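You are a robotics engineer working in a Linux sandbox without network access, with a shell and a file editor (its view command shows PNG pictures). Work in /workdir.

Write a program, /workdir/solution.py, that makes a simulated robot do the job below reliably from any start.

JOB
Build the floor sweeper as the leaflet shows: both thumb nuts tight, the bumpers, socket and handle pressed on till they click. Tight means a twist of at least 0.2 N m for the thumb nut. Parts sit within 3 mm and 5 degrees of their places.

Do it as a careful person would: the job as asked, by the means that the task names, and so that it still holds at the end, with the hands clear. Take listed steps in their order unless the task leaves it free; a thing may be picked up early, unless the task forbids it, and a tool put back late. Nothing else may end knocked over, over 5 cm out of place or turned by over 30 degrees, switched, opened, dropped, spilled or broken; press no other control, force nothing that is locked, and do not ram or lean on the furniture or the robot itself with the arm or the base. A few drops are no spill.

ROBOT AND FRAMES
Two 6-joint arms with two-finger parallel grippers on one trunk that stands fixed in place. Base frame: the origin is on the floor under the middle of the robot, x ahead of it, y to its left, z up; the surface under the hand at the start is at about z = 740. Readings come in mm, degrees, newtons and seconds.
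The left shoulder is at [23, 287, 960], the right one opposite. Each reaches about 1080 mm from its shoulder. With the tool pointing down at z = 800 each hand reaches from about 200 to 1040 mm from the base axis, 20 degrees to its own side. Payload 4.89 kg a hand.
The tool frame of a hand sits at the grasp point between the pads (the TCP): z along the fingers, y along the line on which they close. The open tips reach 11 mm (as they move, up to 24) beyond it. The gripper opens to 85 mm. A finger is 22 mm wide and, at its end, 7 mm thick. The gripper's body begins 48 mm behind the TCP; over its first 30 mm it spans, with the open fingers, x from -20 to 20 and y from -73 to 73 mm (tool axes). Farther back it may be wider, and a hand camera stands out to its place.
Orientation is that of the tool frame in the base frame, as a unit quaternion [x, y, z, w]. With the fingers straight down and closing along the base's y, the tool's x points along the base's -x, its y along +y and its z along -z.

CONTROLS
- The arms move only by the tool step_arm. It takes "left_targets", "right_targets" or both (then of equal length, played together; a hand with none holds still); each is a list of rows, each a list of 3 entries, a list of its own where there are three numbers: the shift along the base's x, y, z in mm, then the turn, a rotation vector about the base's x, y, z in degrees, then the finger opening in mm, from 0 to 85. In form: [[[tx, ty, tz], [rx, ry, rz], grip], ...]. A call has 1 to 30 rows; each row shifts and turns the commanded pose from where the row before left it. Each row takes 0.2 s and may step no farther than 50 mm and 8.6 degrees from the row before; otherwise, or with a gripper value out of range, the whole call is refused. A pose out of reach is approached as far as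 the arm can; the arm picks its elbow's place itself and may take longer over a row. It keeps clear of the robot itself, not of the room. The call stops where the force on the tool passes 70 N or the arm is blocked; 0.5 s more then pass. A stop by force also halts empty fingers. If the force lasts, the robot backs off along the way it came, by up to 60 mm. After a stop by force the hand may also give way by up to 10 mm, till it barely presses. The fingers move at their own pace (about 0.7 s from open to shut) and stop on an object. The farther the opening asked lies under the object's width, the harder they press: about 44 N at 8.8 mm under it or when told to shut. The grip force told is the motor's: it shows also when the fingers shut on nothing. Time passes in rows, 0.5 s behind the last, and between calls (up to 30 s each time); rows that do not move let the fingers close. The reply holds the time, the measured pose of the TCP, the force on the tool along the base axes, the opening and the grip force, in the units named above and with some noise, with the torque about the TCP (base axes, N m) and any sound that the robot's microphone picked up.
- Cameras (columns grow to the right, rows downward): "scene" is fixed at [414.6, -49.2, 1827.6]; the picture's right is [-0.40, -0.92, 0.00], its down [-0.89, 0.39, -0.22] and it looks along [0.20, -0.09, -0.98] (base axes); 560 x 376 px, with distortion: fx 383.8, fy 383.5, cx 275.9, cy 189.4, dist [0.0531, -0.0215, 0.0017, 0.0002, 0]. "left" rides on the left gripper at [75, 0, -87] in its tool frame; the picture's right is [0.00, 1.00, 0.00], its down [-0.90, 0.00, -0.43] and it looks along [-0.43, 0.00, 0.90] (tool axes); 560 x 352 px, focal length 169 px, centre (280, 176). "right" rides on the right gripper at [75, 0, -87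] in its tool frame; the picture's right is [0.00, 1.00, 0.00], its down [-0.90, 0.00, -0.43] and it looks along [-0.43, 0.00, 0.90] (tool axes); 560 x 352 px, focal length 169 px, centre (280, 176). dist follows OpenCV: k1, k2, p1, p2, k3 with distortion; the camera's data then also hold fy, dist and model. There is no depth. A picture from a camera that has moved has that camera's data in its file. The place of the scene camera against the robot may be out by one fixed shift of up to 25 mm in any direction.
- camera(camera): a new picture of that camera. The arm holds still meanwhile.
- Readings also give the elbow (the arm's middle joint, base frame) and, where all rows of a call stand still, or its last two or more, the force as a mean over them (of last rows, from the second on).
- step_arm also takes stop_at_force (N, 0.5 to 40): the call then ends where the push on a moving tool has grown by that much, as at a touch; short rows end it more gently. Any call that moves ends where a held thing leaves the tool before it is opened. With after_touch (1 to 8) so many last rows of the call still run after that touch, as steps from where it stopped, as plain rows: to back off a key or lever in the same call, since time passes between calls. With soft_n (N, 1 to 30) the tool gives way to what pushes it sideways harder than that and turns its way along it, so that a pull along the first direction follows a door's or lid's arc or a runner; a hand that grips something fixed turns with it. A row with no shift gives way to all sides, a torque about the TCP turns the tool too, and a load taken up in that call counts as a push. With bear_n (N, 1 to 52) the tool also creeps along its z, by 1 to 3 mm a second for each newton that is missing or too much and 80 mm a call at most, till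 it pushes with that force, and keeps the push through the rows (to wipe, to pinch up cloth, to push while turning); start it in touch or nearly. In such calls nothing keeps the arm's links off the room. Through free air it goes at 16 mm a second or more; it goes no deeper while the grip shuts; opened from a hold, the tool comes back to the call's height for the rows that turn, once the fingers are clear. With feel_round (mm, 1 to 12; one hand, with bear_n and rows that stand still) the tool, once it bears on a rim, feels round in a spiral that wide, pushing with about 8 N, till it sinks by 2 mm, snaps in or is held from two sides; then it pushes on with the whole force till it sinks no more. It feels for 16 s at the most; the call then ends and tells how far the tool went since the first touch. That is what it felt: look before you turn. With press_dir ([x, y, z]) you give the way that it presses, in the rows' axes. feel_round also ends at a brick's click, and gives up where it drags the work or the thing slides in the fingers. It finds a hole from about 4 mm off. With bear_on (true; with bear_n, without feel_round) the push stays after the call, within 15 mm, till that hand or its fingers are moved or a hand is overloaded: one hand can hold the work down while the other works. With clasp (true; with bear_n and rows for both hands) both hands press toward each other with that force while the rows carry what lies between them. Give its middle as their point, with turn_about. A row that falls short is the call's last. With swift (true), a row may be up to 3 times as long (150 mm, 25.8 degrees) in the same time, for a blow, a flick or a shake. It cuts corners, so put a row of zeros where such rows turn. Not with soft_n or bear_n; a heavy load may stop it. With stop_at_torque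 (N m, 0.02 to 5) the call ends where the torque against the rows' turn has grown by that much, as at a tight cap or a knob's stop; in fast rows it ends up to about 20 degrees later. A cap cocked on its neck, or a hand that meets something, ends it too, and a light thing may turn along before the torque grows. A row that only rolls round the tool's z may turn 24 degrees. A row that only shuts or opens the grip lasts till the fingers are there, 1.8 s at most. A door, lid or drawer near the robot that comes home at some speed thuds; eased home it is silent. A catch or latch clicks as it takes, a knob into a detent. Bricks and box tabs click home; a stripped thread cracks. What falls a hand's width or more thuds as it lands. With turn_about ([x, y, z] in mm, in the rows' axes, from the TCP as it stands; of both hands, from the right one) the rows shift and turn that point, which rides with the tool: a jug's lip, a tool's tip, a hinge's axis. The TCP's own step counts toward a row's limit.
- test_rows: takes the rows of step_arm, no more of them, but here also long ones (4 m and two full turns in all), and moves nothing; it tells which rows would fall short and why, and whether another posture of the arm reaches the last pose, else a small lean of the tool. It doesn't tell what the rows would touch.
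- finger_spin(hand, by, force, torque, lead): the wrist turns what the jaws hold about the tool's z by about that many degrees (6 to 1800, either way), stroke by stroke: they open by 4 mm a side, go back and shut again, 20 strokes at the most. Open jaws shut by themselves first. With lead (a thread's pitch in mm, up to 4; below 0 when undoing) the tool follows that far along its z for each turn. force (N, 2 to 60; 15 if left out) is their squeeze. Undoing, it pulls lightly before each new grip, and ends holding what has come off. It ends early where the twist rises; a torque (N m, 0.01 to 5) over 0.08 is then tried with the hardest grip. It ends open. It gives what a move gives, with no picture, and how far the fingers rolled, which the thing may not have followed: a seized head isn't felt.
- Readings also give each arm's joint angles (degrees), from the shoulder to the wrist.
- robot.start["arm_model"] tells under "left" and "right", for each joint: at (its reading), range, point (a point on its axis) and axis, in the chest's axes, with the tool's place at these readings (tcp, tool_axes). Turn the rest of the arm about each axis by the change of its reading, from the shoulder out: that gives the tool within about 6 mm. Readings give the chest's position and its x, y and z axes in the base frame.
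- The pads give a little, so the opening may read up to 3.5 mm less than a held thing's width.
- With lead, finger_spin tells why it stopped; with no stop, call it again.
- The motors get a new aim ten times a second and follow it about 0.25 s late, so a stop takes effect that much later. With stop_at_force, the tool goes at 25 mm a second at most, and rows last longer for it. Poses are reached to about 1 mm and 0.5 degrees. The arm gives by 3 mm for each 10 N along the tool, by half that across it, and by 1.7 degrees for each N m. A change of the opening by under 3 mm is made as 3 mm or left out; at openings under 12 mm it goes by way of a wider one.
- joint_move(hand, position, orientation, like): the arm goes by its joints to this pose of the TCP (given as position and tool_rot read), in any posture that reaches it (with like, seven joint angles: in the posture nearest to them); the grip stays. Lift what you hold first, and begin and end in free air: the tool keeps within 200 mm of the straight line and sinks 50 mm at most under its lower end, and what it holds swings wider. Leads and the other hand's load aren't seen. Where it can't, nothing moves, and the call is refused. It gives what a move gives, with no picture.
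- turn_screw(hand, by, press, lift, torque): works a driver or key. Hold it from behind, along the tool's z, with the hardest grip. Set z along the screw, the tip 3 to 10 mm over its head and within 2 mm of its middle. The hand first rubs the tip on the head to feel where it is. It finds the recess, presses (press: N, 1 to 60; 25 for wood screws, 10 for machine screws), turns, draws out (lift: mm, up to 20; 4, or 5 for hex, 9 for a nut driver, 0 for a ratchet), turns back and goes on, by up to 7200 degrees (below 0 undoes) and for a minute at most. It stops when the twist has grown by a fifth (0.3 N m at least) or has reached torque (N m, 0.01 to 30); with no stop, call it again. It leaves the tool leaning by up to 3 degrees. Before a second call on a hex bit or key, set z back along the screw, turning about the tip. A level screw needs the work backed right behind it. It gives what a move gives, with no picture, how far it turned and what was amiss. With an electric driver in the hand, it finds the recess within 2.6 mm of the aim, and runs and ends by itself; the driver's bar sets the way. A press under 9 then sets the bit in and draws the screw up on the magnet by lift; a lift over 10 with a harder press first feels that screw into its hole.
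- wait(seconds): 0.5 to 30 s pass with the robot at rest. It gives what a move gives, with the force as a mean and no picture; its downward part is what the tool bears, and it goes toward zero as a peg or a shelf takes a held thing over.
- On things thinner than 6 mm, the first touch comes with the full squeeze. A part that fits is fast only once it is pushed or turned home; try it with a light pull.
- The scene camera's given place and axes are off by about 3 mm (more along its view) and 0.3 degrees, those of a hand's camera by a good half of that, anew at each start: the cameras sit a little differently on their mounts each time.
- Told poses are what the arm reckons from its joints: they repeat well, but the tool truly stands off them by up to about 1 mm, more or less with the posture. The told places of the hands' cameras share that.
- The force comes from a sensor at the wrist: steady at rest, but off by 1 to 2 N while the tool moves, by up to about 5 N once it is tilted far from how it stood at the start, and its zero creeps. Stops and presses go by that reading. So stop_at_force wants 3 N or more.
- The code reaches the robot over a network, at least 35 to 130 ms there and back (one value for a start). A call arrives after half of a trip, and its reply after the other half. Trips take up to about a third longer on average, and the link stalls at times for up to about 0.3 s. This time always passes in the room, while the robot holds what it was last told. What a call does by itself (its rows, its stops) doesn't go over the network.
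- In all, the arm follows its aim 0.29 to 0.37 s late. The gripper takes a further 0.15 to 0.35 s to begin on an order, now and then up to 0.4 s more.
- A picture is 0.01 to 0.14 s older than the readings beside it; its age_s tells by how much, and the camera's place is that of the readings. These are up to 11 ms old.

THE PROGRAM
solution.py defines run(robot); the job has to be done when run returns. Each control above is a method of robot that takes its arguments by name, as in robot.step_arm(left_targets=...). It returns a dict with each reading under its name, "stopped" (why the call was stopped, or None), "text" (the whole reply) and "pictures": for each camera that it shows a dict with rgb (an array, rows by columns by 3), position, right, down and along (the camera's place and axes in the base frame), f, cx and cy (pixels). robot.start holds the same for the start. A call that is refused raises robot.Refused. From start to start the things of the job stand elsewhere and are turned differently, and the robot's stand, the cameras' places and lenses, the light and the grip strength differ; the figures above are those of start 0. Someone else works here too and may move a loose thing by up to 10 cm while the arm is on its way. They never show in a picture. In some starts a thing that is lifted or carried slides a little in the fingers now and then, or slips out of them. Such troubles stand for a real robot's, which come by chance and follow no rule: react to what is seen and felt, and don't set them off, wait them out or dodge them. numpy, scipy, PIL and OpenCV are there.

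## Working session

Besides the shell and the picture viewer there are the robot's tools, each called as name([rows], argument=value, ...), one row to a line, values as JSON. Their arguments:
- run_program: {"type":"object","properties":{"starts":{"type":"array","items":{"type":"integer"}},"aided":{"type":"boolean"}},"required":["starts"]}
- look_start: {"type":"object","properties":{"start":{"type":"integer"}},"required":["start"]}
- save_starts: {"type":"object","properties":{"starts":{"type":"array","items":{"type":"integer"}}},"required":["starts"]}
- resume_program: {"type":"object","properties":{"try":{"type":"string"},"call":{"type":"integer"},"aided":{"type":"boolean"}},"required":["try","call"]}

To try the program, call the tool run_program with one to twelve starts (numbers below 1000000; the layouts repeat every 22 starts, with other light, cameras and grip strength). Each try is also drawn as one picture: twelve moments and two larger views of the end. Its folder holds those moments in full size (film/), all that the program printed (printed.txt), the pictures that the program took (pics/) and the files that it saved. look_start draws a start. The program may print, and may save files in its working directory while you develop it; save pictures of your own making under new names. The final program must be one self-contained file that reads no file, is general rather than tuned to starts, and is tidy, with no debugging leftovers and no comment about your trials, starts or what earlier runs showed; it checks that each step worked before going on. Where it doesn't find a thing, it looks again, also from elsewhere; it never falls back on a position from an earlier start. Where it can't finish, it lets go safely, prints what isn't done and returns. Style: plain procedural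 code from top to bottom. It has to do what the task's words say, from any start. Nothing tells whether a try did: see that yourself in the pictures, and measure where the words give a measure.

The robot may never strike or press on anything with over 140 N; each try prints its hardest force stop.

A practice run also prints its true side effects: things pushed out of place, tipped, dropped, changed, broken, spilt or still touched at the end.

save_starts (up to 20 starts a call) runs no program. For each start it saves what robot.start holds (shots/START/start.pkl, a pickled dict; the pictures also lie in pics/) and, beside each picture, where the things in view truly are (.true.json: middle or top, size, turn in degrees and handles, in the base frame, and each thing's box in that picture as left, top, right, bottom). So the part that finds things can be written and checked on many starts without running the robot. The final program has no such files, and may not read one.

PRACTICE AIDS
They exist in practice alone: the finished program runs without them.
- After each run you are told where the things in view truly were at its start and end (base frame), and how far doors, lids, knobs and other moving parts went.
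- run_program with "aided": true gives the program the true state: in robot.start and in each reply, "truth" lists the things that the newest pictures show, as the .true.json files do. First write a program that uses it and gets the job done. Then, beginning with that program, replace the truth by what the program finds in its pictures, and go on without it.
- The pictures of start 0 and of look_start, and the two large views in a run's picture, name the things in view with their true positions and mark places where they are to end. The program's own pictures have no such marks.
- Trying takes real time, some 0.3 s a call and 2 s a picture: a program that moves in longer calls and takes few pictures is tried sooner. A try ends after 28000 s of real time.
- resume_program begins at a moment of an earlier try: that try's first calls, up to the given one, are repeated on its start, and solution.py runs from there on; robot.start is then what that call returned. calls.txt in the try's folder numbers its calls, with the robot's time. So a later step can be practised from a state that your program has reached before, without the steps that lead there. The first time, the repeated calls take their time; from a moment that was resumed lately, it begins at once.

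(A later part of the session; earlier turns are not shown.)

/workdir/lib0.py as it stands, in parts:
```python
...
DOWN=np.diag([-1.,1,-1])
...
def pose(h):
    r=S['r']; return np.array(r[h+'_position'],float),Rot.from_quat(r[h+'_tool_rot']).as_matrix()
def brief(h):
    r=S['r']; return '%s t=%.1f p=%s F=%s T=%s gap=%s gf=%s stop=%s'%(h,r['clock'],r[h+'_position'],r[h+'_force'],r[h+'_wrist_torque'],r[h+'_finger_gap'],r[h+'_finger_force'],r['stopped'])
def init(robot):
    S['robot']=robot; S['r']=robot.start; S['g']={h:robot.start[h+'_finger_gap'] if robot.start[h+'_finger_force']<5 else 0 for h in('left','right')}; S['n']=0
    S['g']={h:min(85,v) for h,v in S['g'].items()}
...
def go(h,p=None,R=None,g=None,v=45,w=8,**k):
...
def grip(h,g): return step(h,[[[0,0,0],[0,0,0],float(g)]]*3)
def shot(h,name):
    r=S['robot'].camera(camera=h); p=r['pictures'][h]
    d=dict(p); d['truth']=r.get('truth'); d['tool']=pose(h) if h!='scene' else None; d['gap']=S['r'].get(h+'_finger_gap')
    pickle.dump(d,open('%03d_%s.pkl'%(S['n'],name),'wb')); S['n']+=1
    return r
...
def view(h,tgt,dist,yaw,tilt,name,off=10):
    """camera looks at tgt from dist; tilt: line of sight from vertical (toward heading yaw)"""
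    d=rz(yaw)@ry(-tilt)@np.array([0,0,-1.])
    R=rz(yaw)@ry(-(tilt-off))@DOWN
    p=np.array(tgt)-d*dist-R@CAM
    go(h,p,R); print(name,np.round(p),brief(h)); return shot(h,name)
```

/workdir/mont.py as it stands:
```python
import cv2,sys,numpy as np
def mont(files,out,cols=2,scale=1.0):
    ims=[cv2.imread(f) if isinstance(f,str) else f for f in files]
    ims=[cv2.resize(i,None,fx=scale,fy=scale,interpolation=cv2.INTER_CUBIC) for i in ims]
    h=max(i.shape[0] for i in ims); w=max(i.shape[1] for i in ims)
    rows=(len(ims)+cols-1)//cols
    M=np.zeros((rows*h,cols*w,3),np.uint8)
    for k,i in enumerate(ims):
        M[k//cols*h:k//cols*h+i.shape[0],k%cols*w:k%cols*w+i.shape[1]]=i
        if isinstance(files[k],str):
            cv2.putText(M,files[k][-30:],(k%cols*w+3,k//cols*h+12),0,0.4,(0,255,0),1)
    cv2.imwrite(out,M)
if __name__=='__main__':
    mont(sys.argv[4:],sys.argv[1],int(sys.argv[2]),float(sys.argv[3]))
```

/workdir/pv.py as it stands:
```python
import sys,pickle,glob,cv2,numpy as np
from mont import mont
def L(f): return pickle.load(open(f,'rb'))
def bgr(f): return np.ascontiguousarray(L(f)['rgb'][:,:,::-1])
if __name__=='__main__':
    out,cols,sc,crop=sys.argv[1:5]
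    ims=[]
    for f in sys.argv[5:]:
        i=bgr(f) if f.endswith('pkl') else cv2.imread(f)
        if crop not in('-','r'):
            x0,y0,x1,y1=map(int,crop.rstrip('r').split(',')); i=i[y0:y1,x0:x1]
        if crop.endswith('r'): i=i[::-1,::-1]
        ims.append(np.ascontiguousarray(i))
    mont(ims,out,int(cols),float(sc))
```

View /workdir/v/a.png

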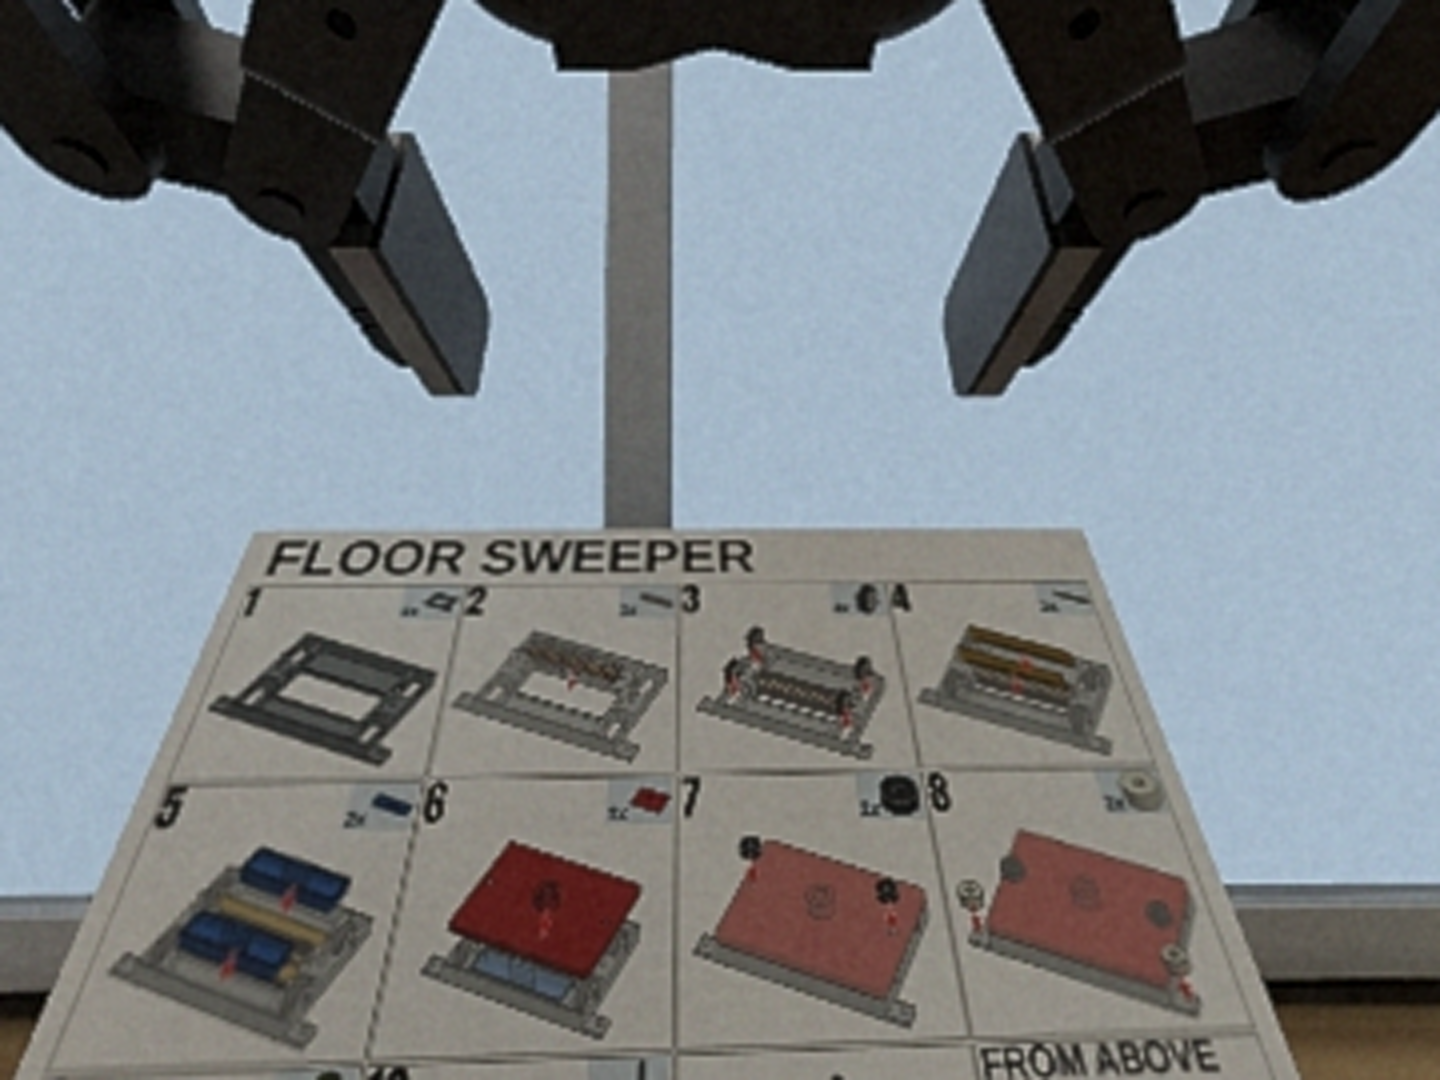

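View /workdir/v/b.png

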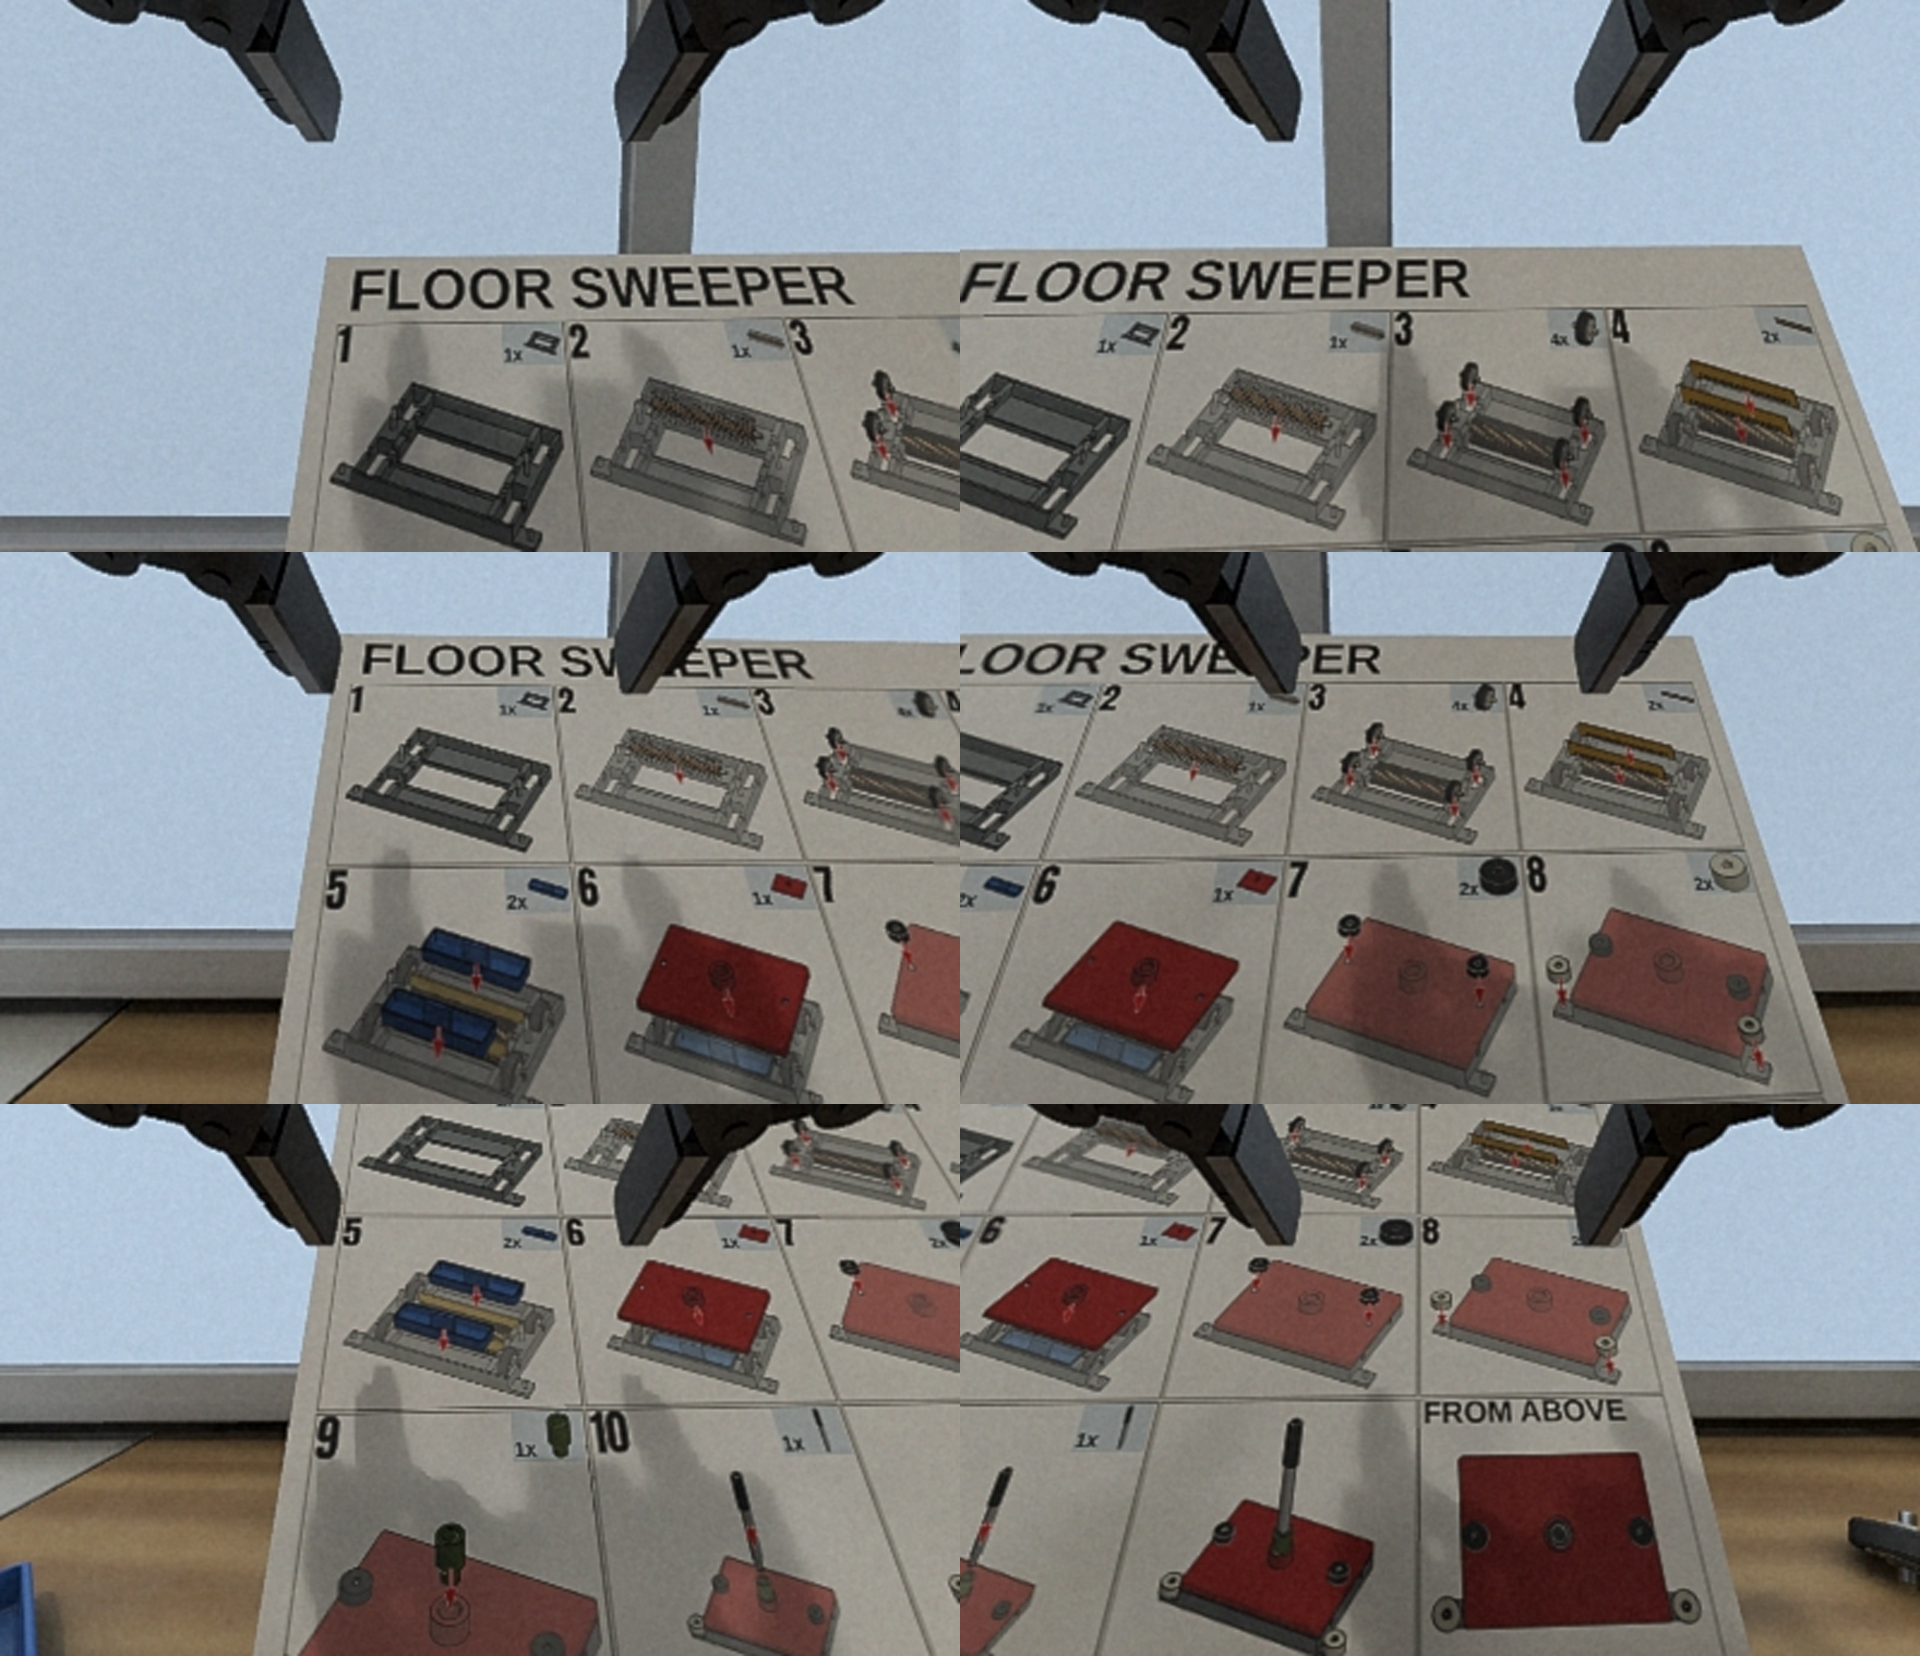

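```bash
cd /workdir; python3 pv.py v/a.png 1 5 110,0,450,200 runs/003_start0/014_ch.pkl; python3 pv.py v/b.png 3 4 200,0,360,230 runs/003_start0/0{15,16,17,18,19,20}_ch.pkl;  python3 pv.py v/c.png 2 4 160,60,400,220r runs/003_start0/02{1,2,3,5}_cho.pkl
```

```text
(no output)
```

View /workdir/v/a.png

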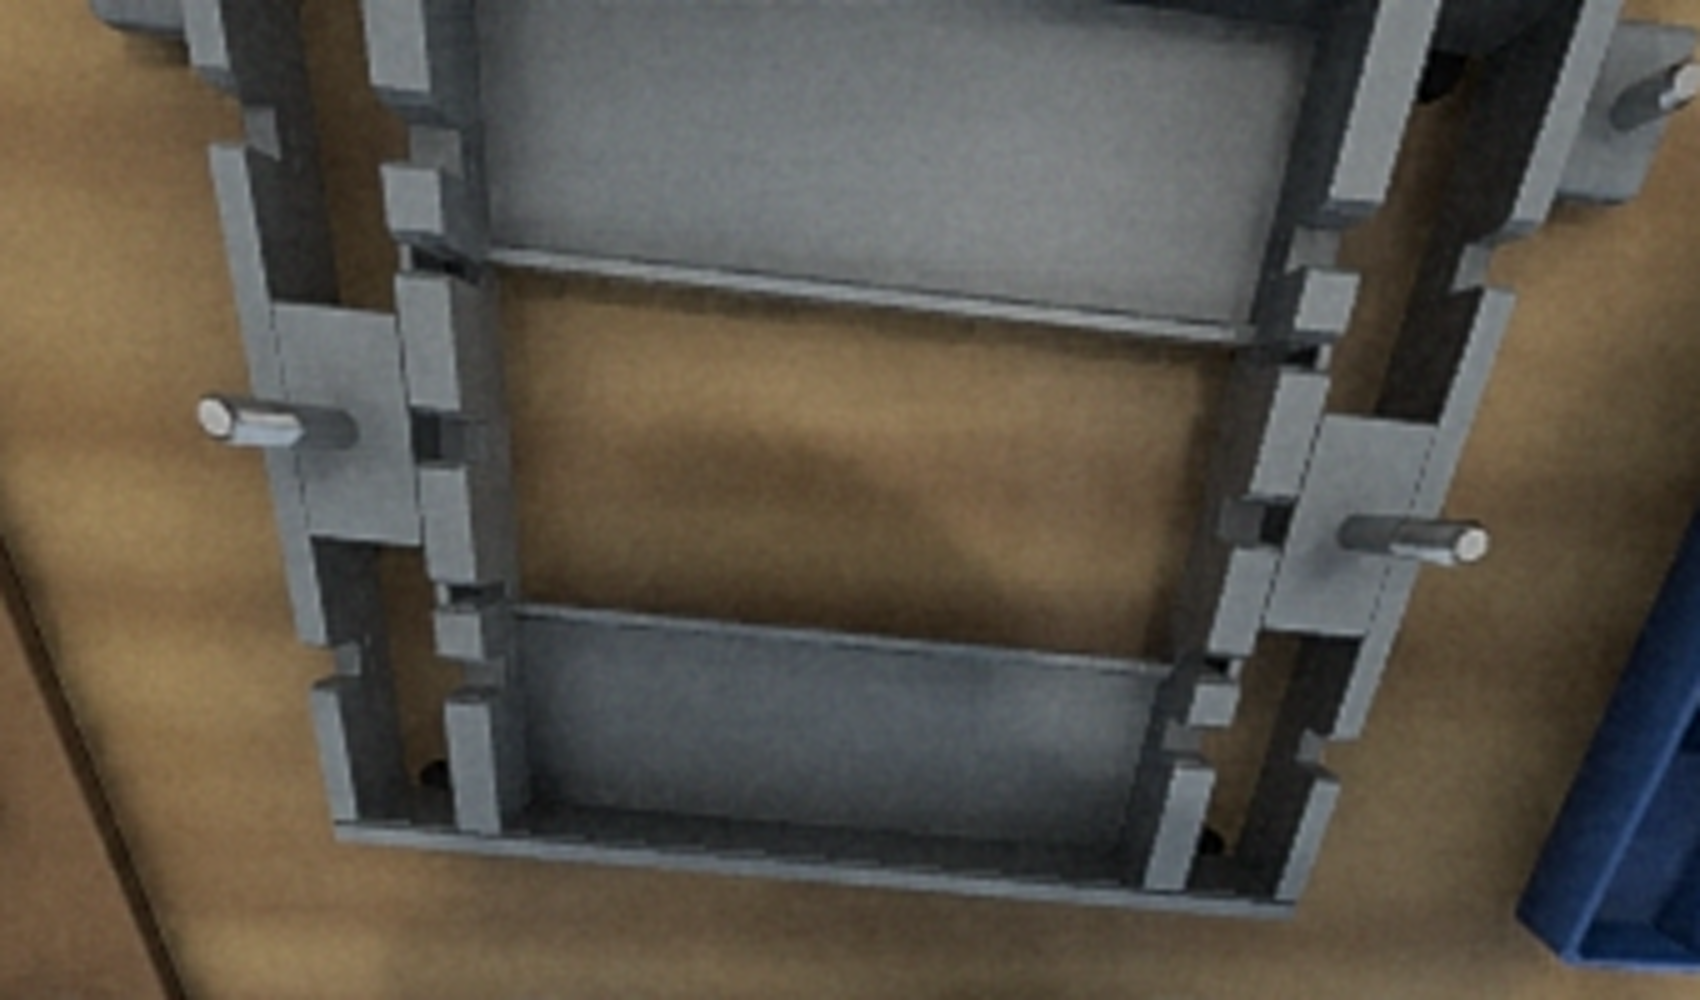

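View /workdir/v/b.png

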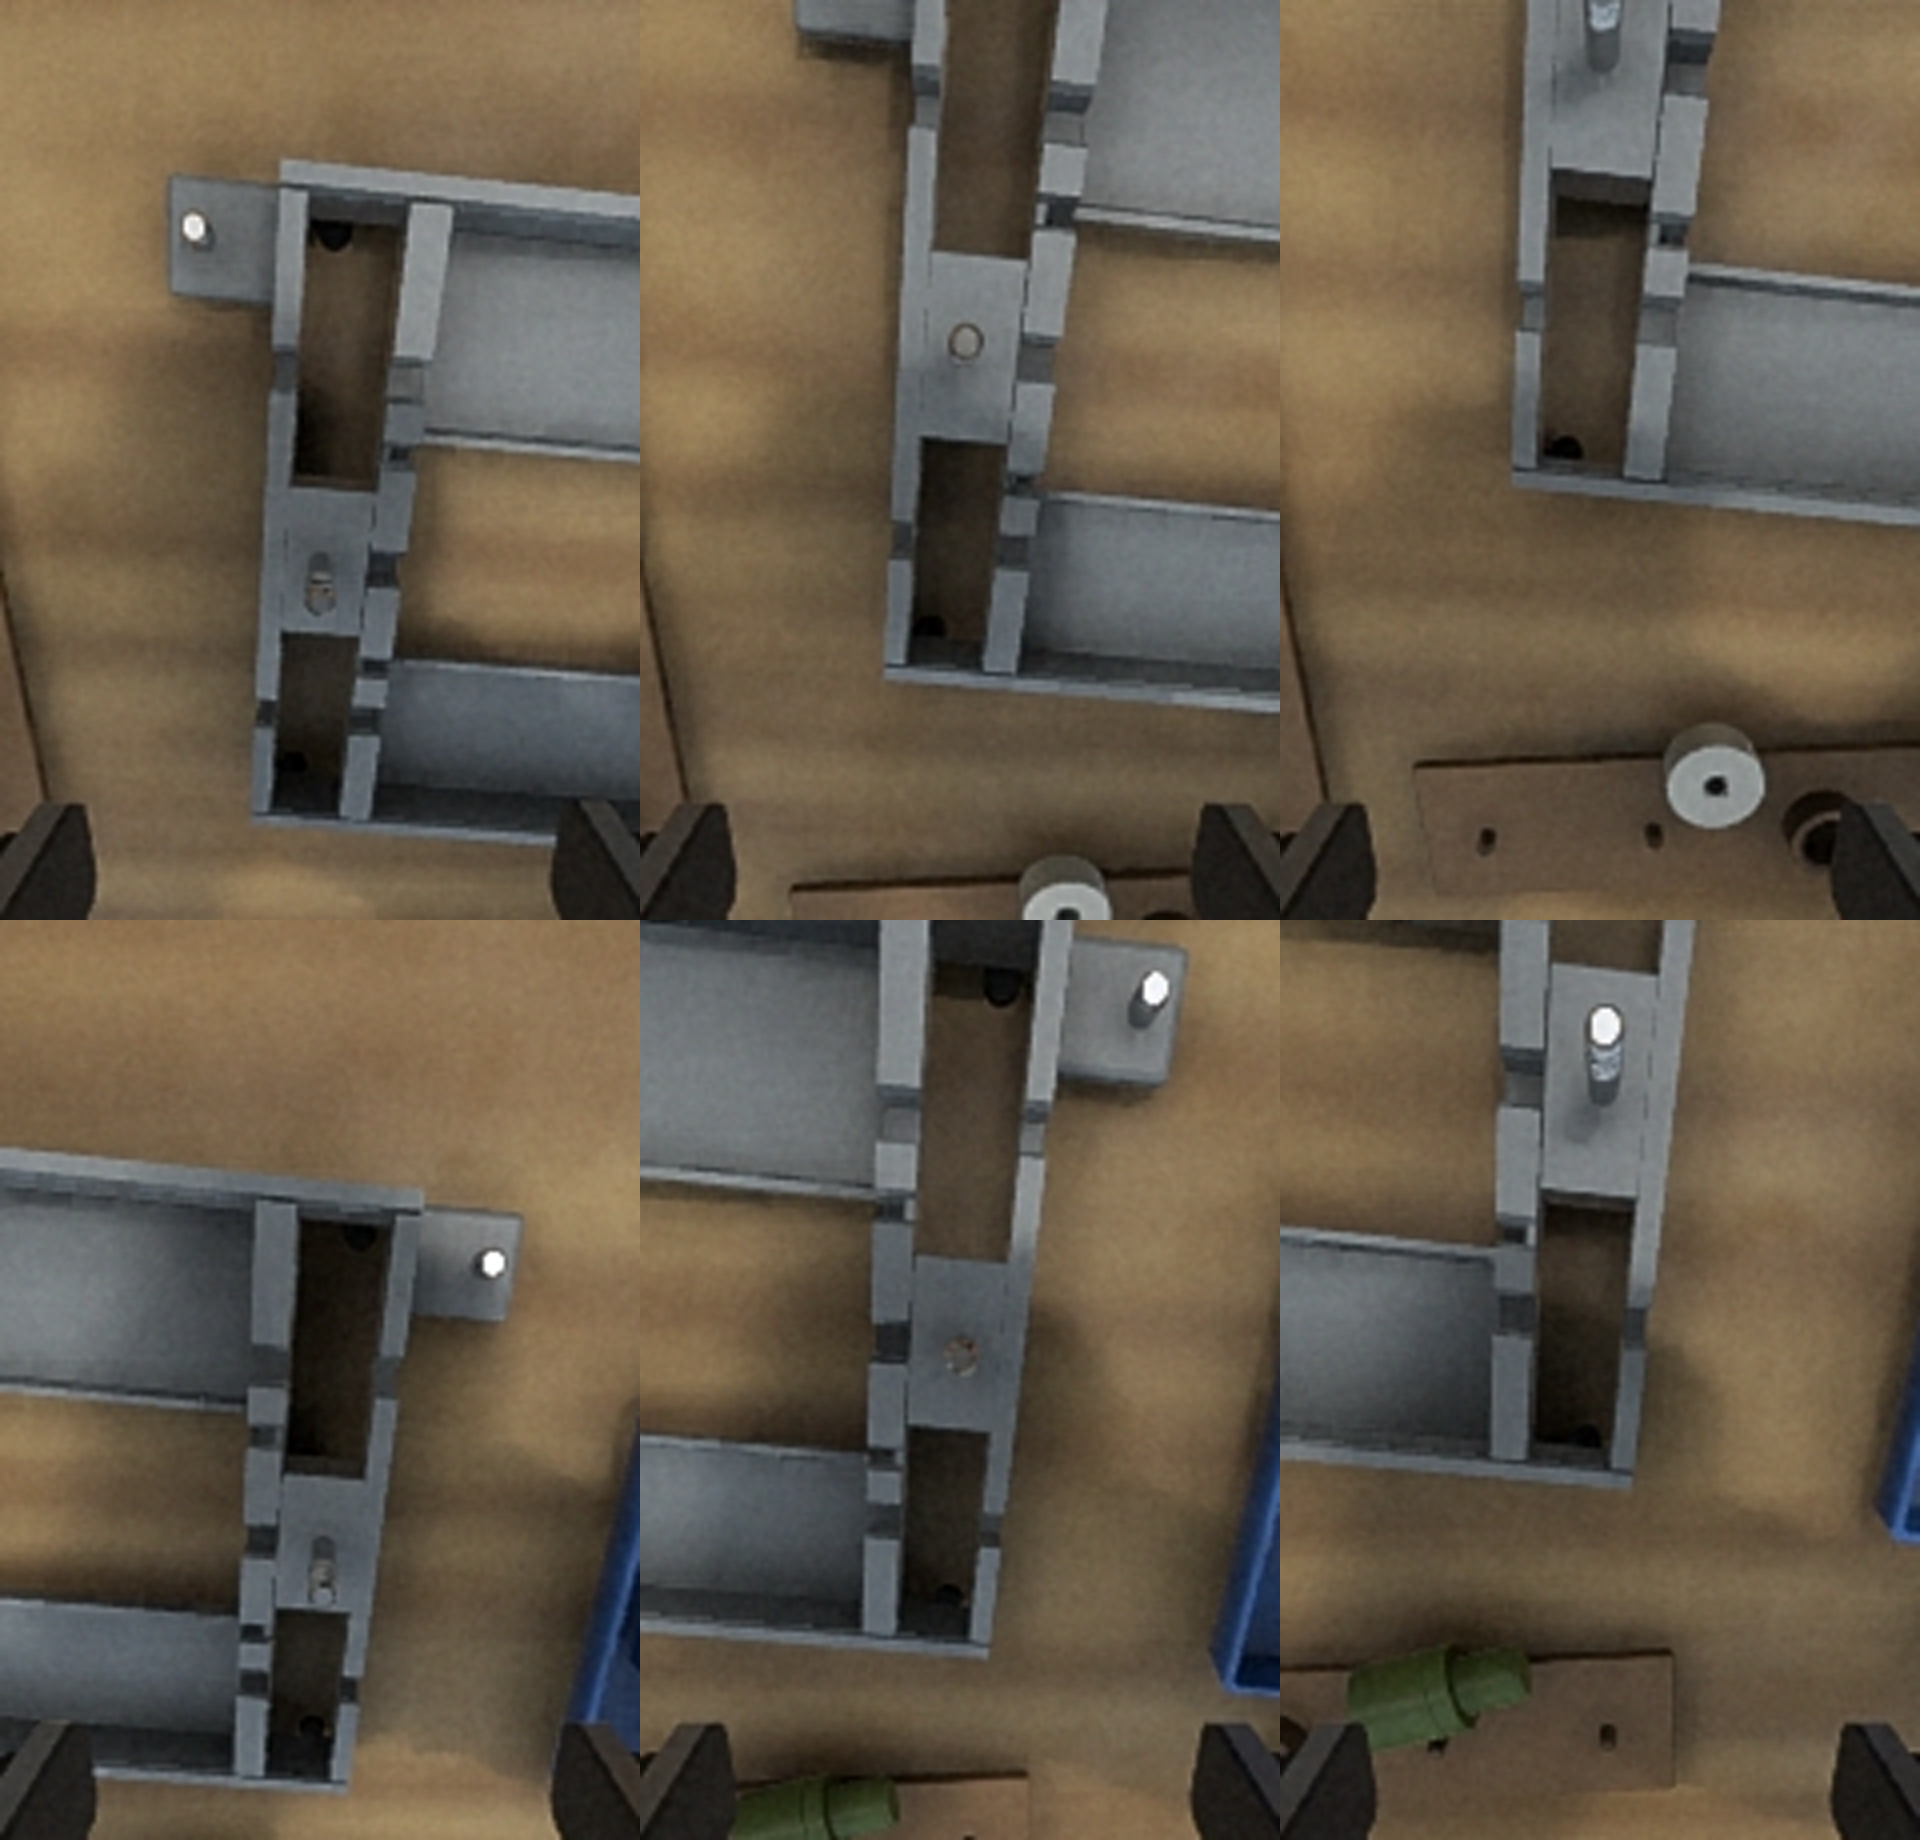

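View /workdir/v/c.png

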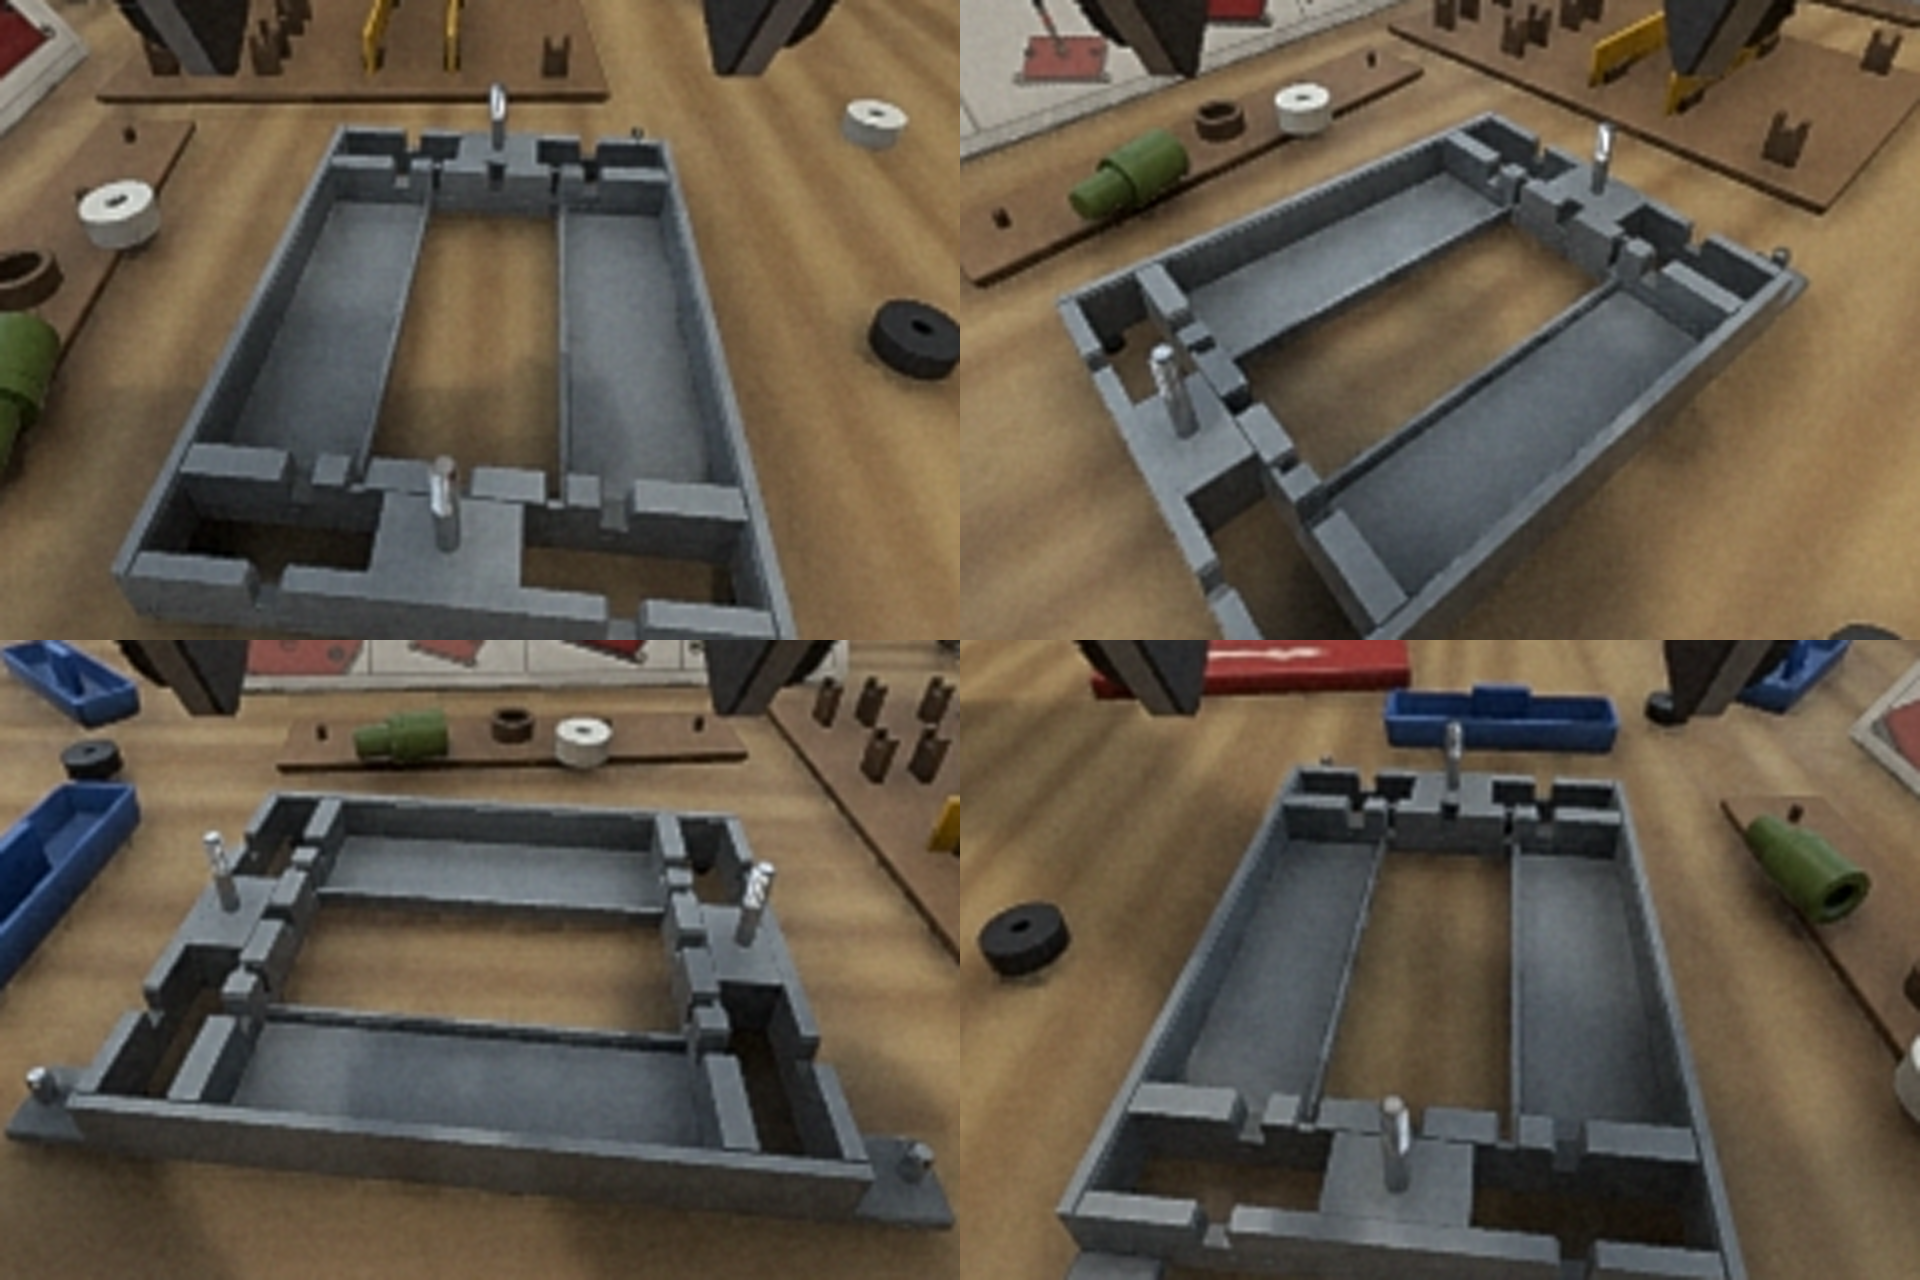

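```bash
cd /workdir; cat > e1.py <<'E'
def run(robot):
    init(robot)
    h='right'
    go('left',[400,600,1100])
    def up(h): 
        p,R=pose(h); go(h,[p[0],p[1],max(p[2],900)])
    c=[441,-427,759]
    view(h,c,150,47,0,'roller',0); view(h,c,130,47,45,'roller',10)
    view(h,[441+52,-427-49,759],125,47,10,'roller',10)
    up(h);view(h,[441-52,-427+49,759],110,-43,65,'roller',0)
    up(h);go(h,[500,-350,920],DOWN)
    c=[668,-450,754]
    view(h,c,125,0,0,'wheel',0); view(h,c,120,0,60,'wheel',5); up(h); view(h,c,120,-37,50,'wheel',5);up(h); view(h,c,125,-90,30,'wheel',5);up(h)
    go(h,[500,-350,920],DOWN)
    c=[645,-345,761]
    view(h,c,130,0,0,'comb',0); view(h,c,120,0,60,'comb',5); view(h,[645,-290,761],100,0,65,'comb',0);up(h); view(h,[645,-290,761],120,-90,45,'comb',5); up(h)
    go(h,[600,-350,950],DOWN)
    view(h,[810,-400,840],200,0,70,'handle',-5)
    view(h,[810,-400,770],200,0,55,'handle',0)
    go(h,[650,-400,1050],DOWN)
    view(h,[810,-400,940],180,0,10,'handle',10)
    view(h,[810,-400,940],180,0,50,'handle',10)
    view(h,[810,-400,940],180,-60,50,'handle',10)
    go(h,[650,-400,1050],DOWN)
    go(h,[400,-220,950],DOWN)
    c=[426,-220,747]
    view(h,c,115,0,10,'bumper',10); view(h,c,110,0,65,'bumper',0); up(h)
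    c=[481,-75,747]
    view(h,c,115,90,10,'nut',10); view(h,c,110,90,65,'nut',0); up(h)
    go(h,[450,-200,900],DOWN)
    for g in (85,70,55,40,30,20,12,6,0):
        grip(h,g); grip(h,g); print(brief(h)); shot(h,'gap')
    grip(h,85)
    go(h,[400,-600,1100],DOWN)
    h='left'
    go(h,[600,100,1000],DOWN)
    c=[770,-42,760]
    view(h,c,125,0,10,'socket',10); view(h,c,120,19,50,'socket',5); up(h); view(h,c,120,-71,60,'socket',0);up(h); go(h,[700,0,950],DOWN); view(h,c,120,90,45,'socket',0);up(h)
    go(h,[600,100,950],DOWN)
    c=[664,96,756]
    view(h,c,140,87,0,'pan',0); view(h,c,130,87,45,'pan',5); up(h); view(h,c,140,-3,50,'pan',5);up(h)
    c=[505,225,757]
    view(h,c,240,95,0,'cover',0); view(h,c,140,95,0,'cover',0); view(h,c,170,95,65,'cover',0);  view(h,c,110,95,50,'cover',0); up(h); view(h,c,190,5,65,'cover',0); up(h)
    go(h,[600,100,1000],DOWN)
E
cat lib0.py e1.py > solution.py
```

```text
(no output)
```

run_program(starts=[0], aided=true)

```text
start 0: the program ran to its end; ended at 172 s after 123 calls; force stops 0; side effects: none; picture: runs/004_start0/film.png
truly, at the start (base frame, mm): sweeper chassis middle [628.0, -84.0, 768.0], turned -95.0 degrees; brush roller middle [441.0, -427.0, 759.0], turned -43.0 degrees; drive wheel middle [932.0, -430.0, 754.0], turned 139.0 degrees; drive wheel middle [668.0, -450.0, 754.0], turned 143.0 degrees; drive wheel middle [779.0, -447.0, 754.0], turned 130.0 degrees; drive wheel middle [867.0, -486.0, 754.0], turned 53.0 degrees; brush comb middle [645.0, -345.0, 761.0], turned -90.0 degrees; dust pan middle [664.0, 96.0, 756.0], turned -3.0 degrees; brush comb middle [692.0, -345.0, 761.0], turned -90.0 degrees; dust pan middle [868.0, 181.0, 756.0], turned -132.0 degrees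; sweeper cover middle [505.0, 225.0, 757.0], turned 5.0 degrees; thumb nut middle [766.0, 117.0, 747.0], turned 156.0 degrees; corner bumper middle [775.0, -137.0, 755.0], turned 2.0 degrees; thumb nut middle [481.0, -75.0, 747.0], turned -174.0 degrees; corner bumper middle [426.0, -220.0, 747.0], turned 175.0 degrees; handle socket middle [770.0, -42.0, 760.0], turned 19.0 degrees
truly, at the end (base frame, mm): sweeper chassis middle [628.0, -84.0, 768.0], turned -95.0 degrees; brush roller middle [441.0, -428.0, 758.0], turned -43.0 degrees; drive wheel middle [932.0, -430.0, 754.0], turned 139.0 degrees; drive wheel middle [668.0, -450.0, 754.0], turned 143.0 degrees; drive wheel middle [779.0, -447.0, 754.0], turned 130.0 degrees; drive wheel middle [867.0, -486.0, 754.0], turned 53.0 degrees; brush comb middle [645.0, -345.0, 761.0], turned -90.0 degrees; dust pan middle [609.0, 102.0, 756.0], turned -3.0 degrees; brush comb middle [692.0, -345.0, 761.0], turned -90.0 degrees; dust pan middle [868.0, 181.0, 756.0], turned -132.0 degrees; sweeper cover middle [505.0, 225.0, 757.0], turned 5.0 degrees; thumb nut middle [766.0, 117.0, 747.0], turned 156.0 degrees; corner bumper middle [775.0, -137.0, 755.0], turned 2.0 degrees; thumb nut middle [481.0, -75.0, 747.0], turned -174.0 degrees; corner bumper middle [426.0, -220.0, 747.0], turned 175.0 degrees; handle socket middle [770.0, -42.0, 760.0], turned 19.0 degrees
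=0.0 stop=None
right t=84.3 p=[450.5, -199.8, 900.0] F=[0.3, 0.5, -0.1] T=[-0.06, 0.06, 0.01] gap=85.1 gf=0.0 stop=None
right t=87.5 p=[450.5, -199.8, 900.0] F=[0.4, 0.3, 0.1] T=[-0.02, 0.08, -0.01] gap=70.3 gf=0.0 stop=None
right t=90.9 p=[450.5, -199.8, 900.0] F=[0.6, 0.4, -0.1] T=[-0.04, 0.1, 0.0] gap=55.1 gf=0.0 stop=None
right t=94.0 p=[450.5, -199.8, 900.0] F=[0.6, 0.4, 0.2] T=[-0.05, 0.1, 0.0] gap=40.3 gf=0.1 stop=None
right t=97.2 p=[450.5, -199.8, 900.0] F=[0.2, 0.1, -0.2] T=[-0.01, 0.04, -0.01] gap=30.4 gf=0.2 stop=None
right t=100.3 p=[450.5, -199.8, 900.0] F=[0.1, 0.5, 0.0] T=[-0.06, 0.03, 0.0] gap=20.5 gf=0.1 stop=None
right t=103.5 p=[450.5, -199.8, 900.0] F=[0.5, 0.5, -0.2] T=[-0.06, 0.09, 0.01] gap=12.5 gf=0.1 stop=None
right t=106.6 p=[450.5, -199.8, 900.0] F=[0.4, 0.4, -0.2] T=[-0.06, 0.08, 0.0] gap=6.5 gf=0.0 stop=None
right t=109.8 p=[450.5, -199.8, 900.0] F=[0.2, 0.3, -0.2] T=[-0.04, 0.05, 0.0] gap=0.0 gf=35.3 stop=None
socket [823. -42. 796.] left t=122.7 p=[822.9, -42.2, 797.2] F=[-0.8, -0.3, -0.7] T=[0.02, -0.1, -0.01] gap=85.1 gf=0.1 stop=None
socket [791. -35. 829.] left t=125.9 p=[791.4, -35.0, 827.4] F=[-2.5, -1.3, -1.0] T=[0.23, -0.39, -0.04] gap=85.1 gf=0.0 stop=None
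socket [773. -50. 841.] left t=130.2 p=[772.9, -50.8, 841.4] F=[2.8, 0.9, 0.1] T=[0.05, 0.18, -0.47] gap=85.1 gf=0.1 stop=None
socket [770. -12. 836.] left t=138.1 p=[764.8, -10.4, 843.9] F=[-3.1, 0.0, -1.4] T=[0.11, -0.35, -0.26] gap=85.1 gf=0.1 stop=None
pan [668. 171. 809.] left t=145.5 p=[667.6, 170.8, 809.3] F=[-0.3, -0.9, -0.7] T=[0.13, -0.07, -0.02] gap=85.1 gf=0.1 stop=None
pan [665. 117. 829.] left t=148.5 p=[665.0, 118.2, 829.9] F=[-2.9, 0.2, -1.8] T=[0.13, -0.32, -0.23] gap=85.1 gf=0.0 stop=None
pan [671.  96. 838.] left t=153.8 p=[671.7, 94.9, 837.1] F=[-1.8, -1.2, -0.1] T=[0.19, -0.21, 0.05] gap=85.1 gf=0.0 stop=None
cover [498. 300. 910.] left t=158.5 p=[497.3, 299.0, 909.6] F=[-0.6, -0.4, -0.1] T=[0.05, -0.09, -0.03] gap=85.1 gf=0.1 stop=None
cover [498. 300. 810.] left t=159.9 p=[499.0, 299.8, 810.6] F=[-0.5, -0.9, -0.1] T=[0.13, -0.08, -0.01] gap=85.1 gf=0.1 stop=None
cover [509. 182. 860.] left t=162.7 p=[509.0, 181.5, 860.3] F=[-4.5, 2.2, -2.6] T=[0.15, -0.28, -0.47] gap=85.1 gf=0.0 stop=None
cover [502. 255. 829.] left t=163.9 p=[502.2, 255.7, 829.7] F=[-3.6, 0.7, -2.2] T=[0.16, -0.33, -0.34] gap=85.1 gf=0.1 stop=None
cover [444. 220. 869.] left t=168.5 p=[443.2, 220.1, 869.3] F=[-2.7, 0.0, -1.0] T=[0.1, -0.33, -0.12] gap=85.1 gf=0.0 stop=None
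```

```bash
cd /workdir; R=runs/004_start0; python3 pv.py v/a.png 2 4 160,30,400,160r $R/*roller.pkl $R/*comb.pkl; python3 pv.py v/b.png 4 5 235,60,325,160r $R/*wheel.pkl $R/*bumper.pkl $R/*nut.pkl $R/*socket.pkl
```

```text
(no output)
```

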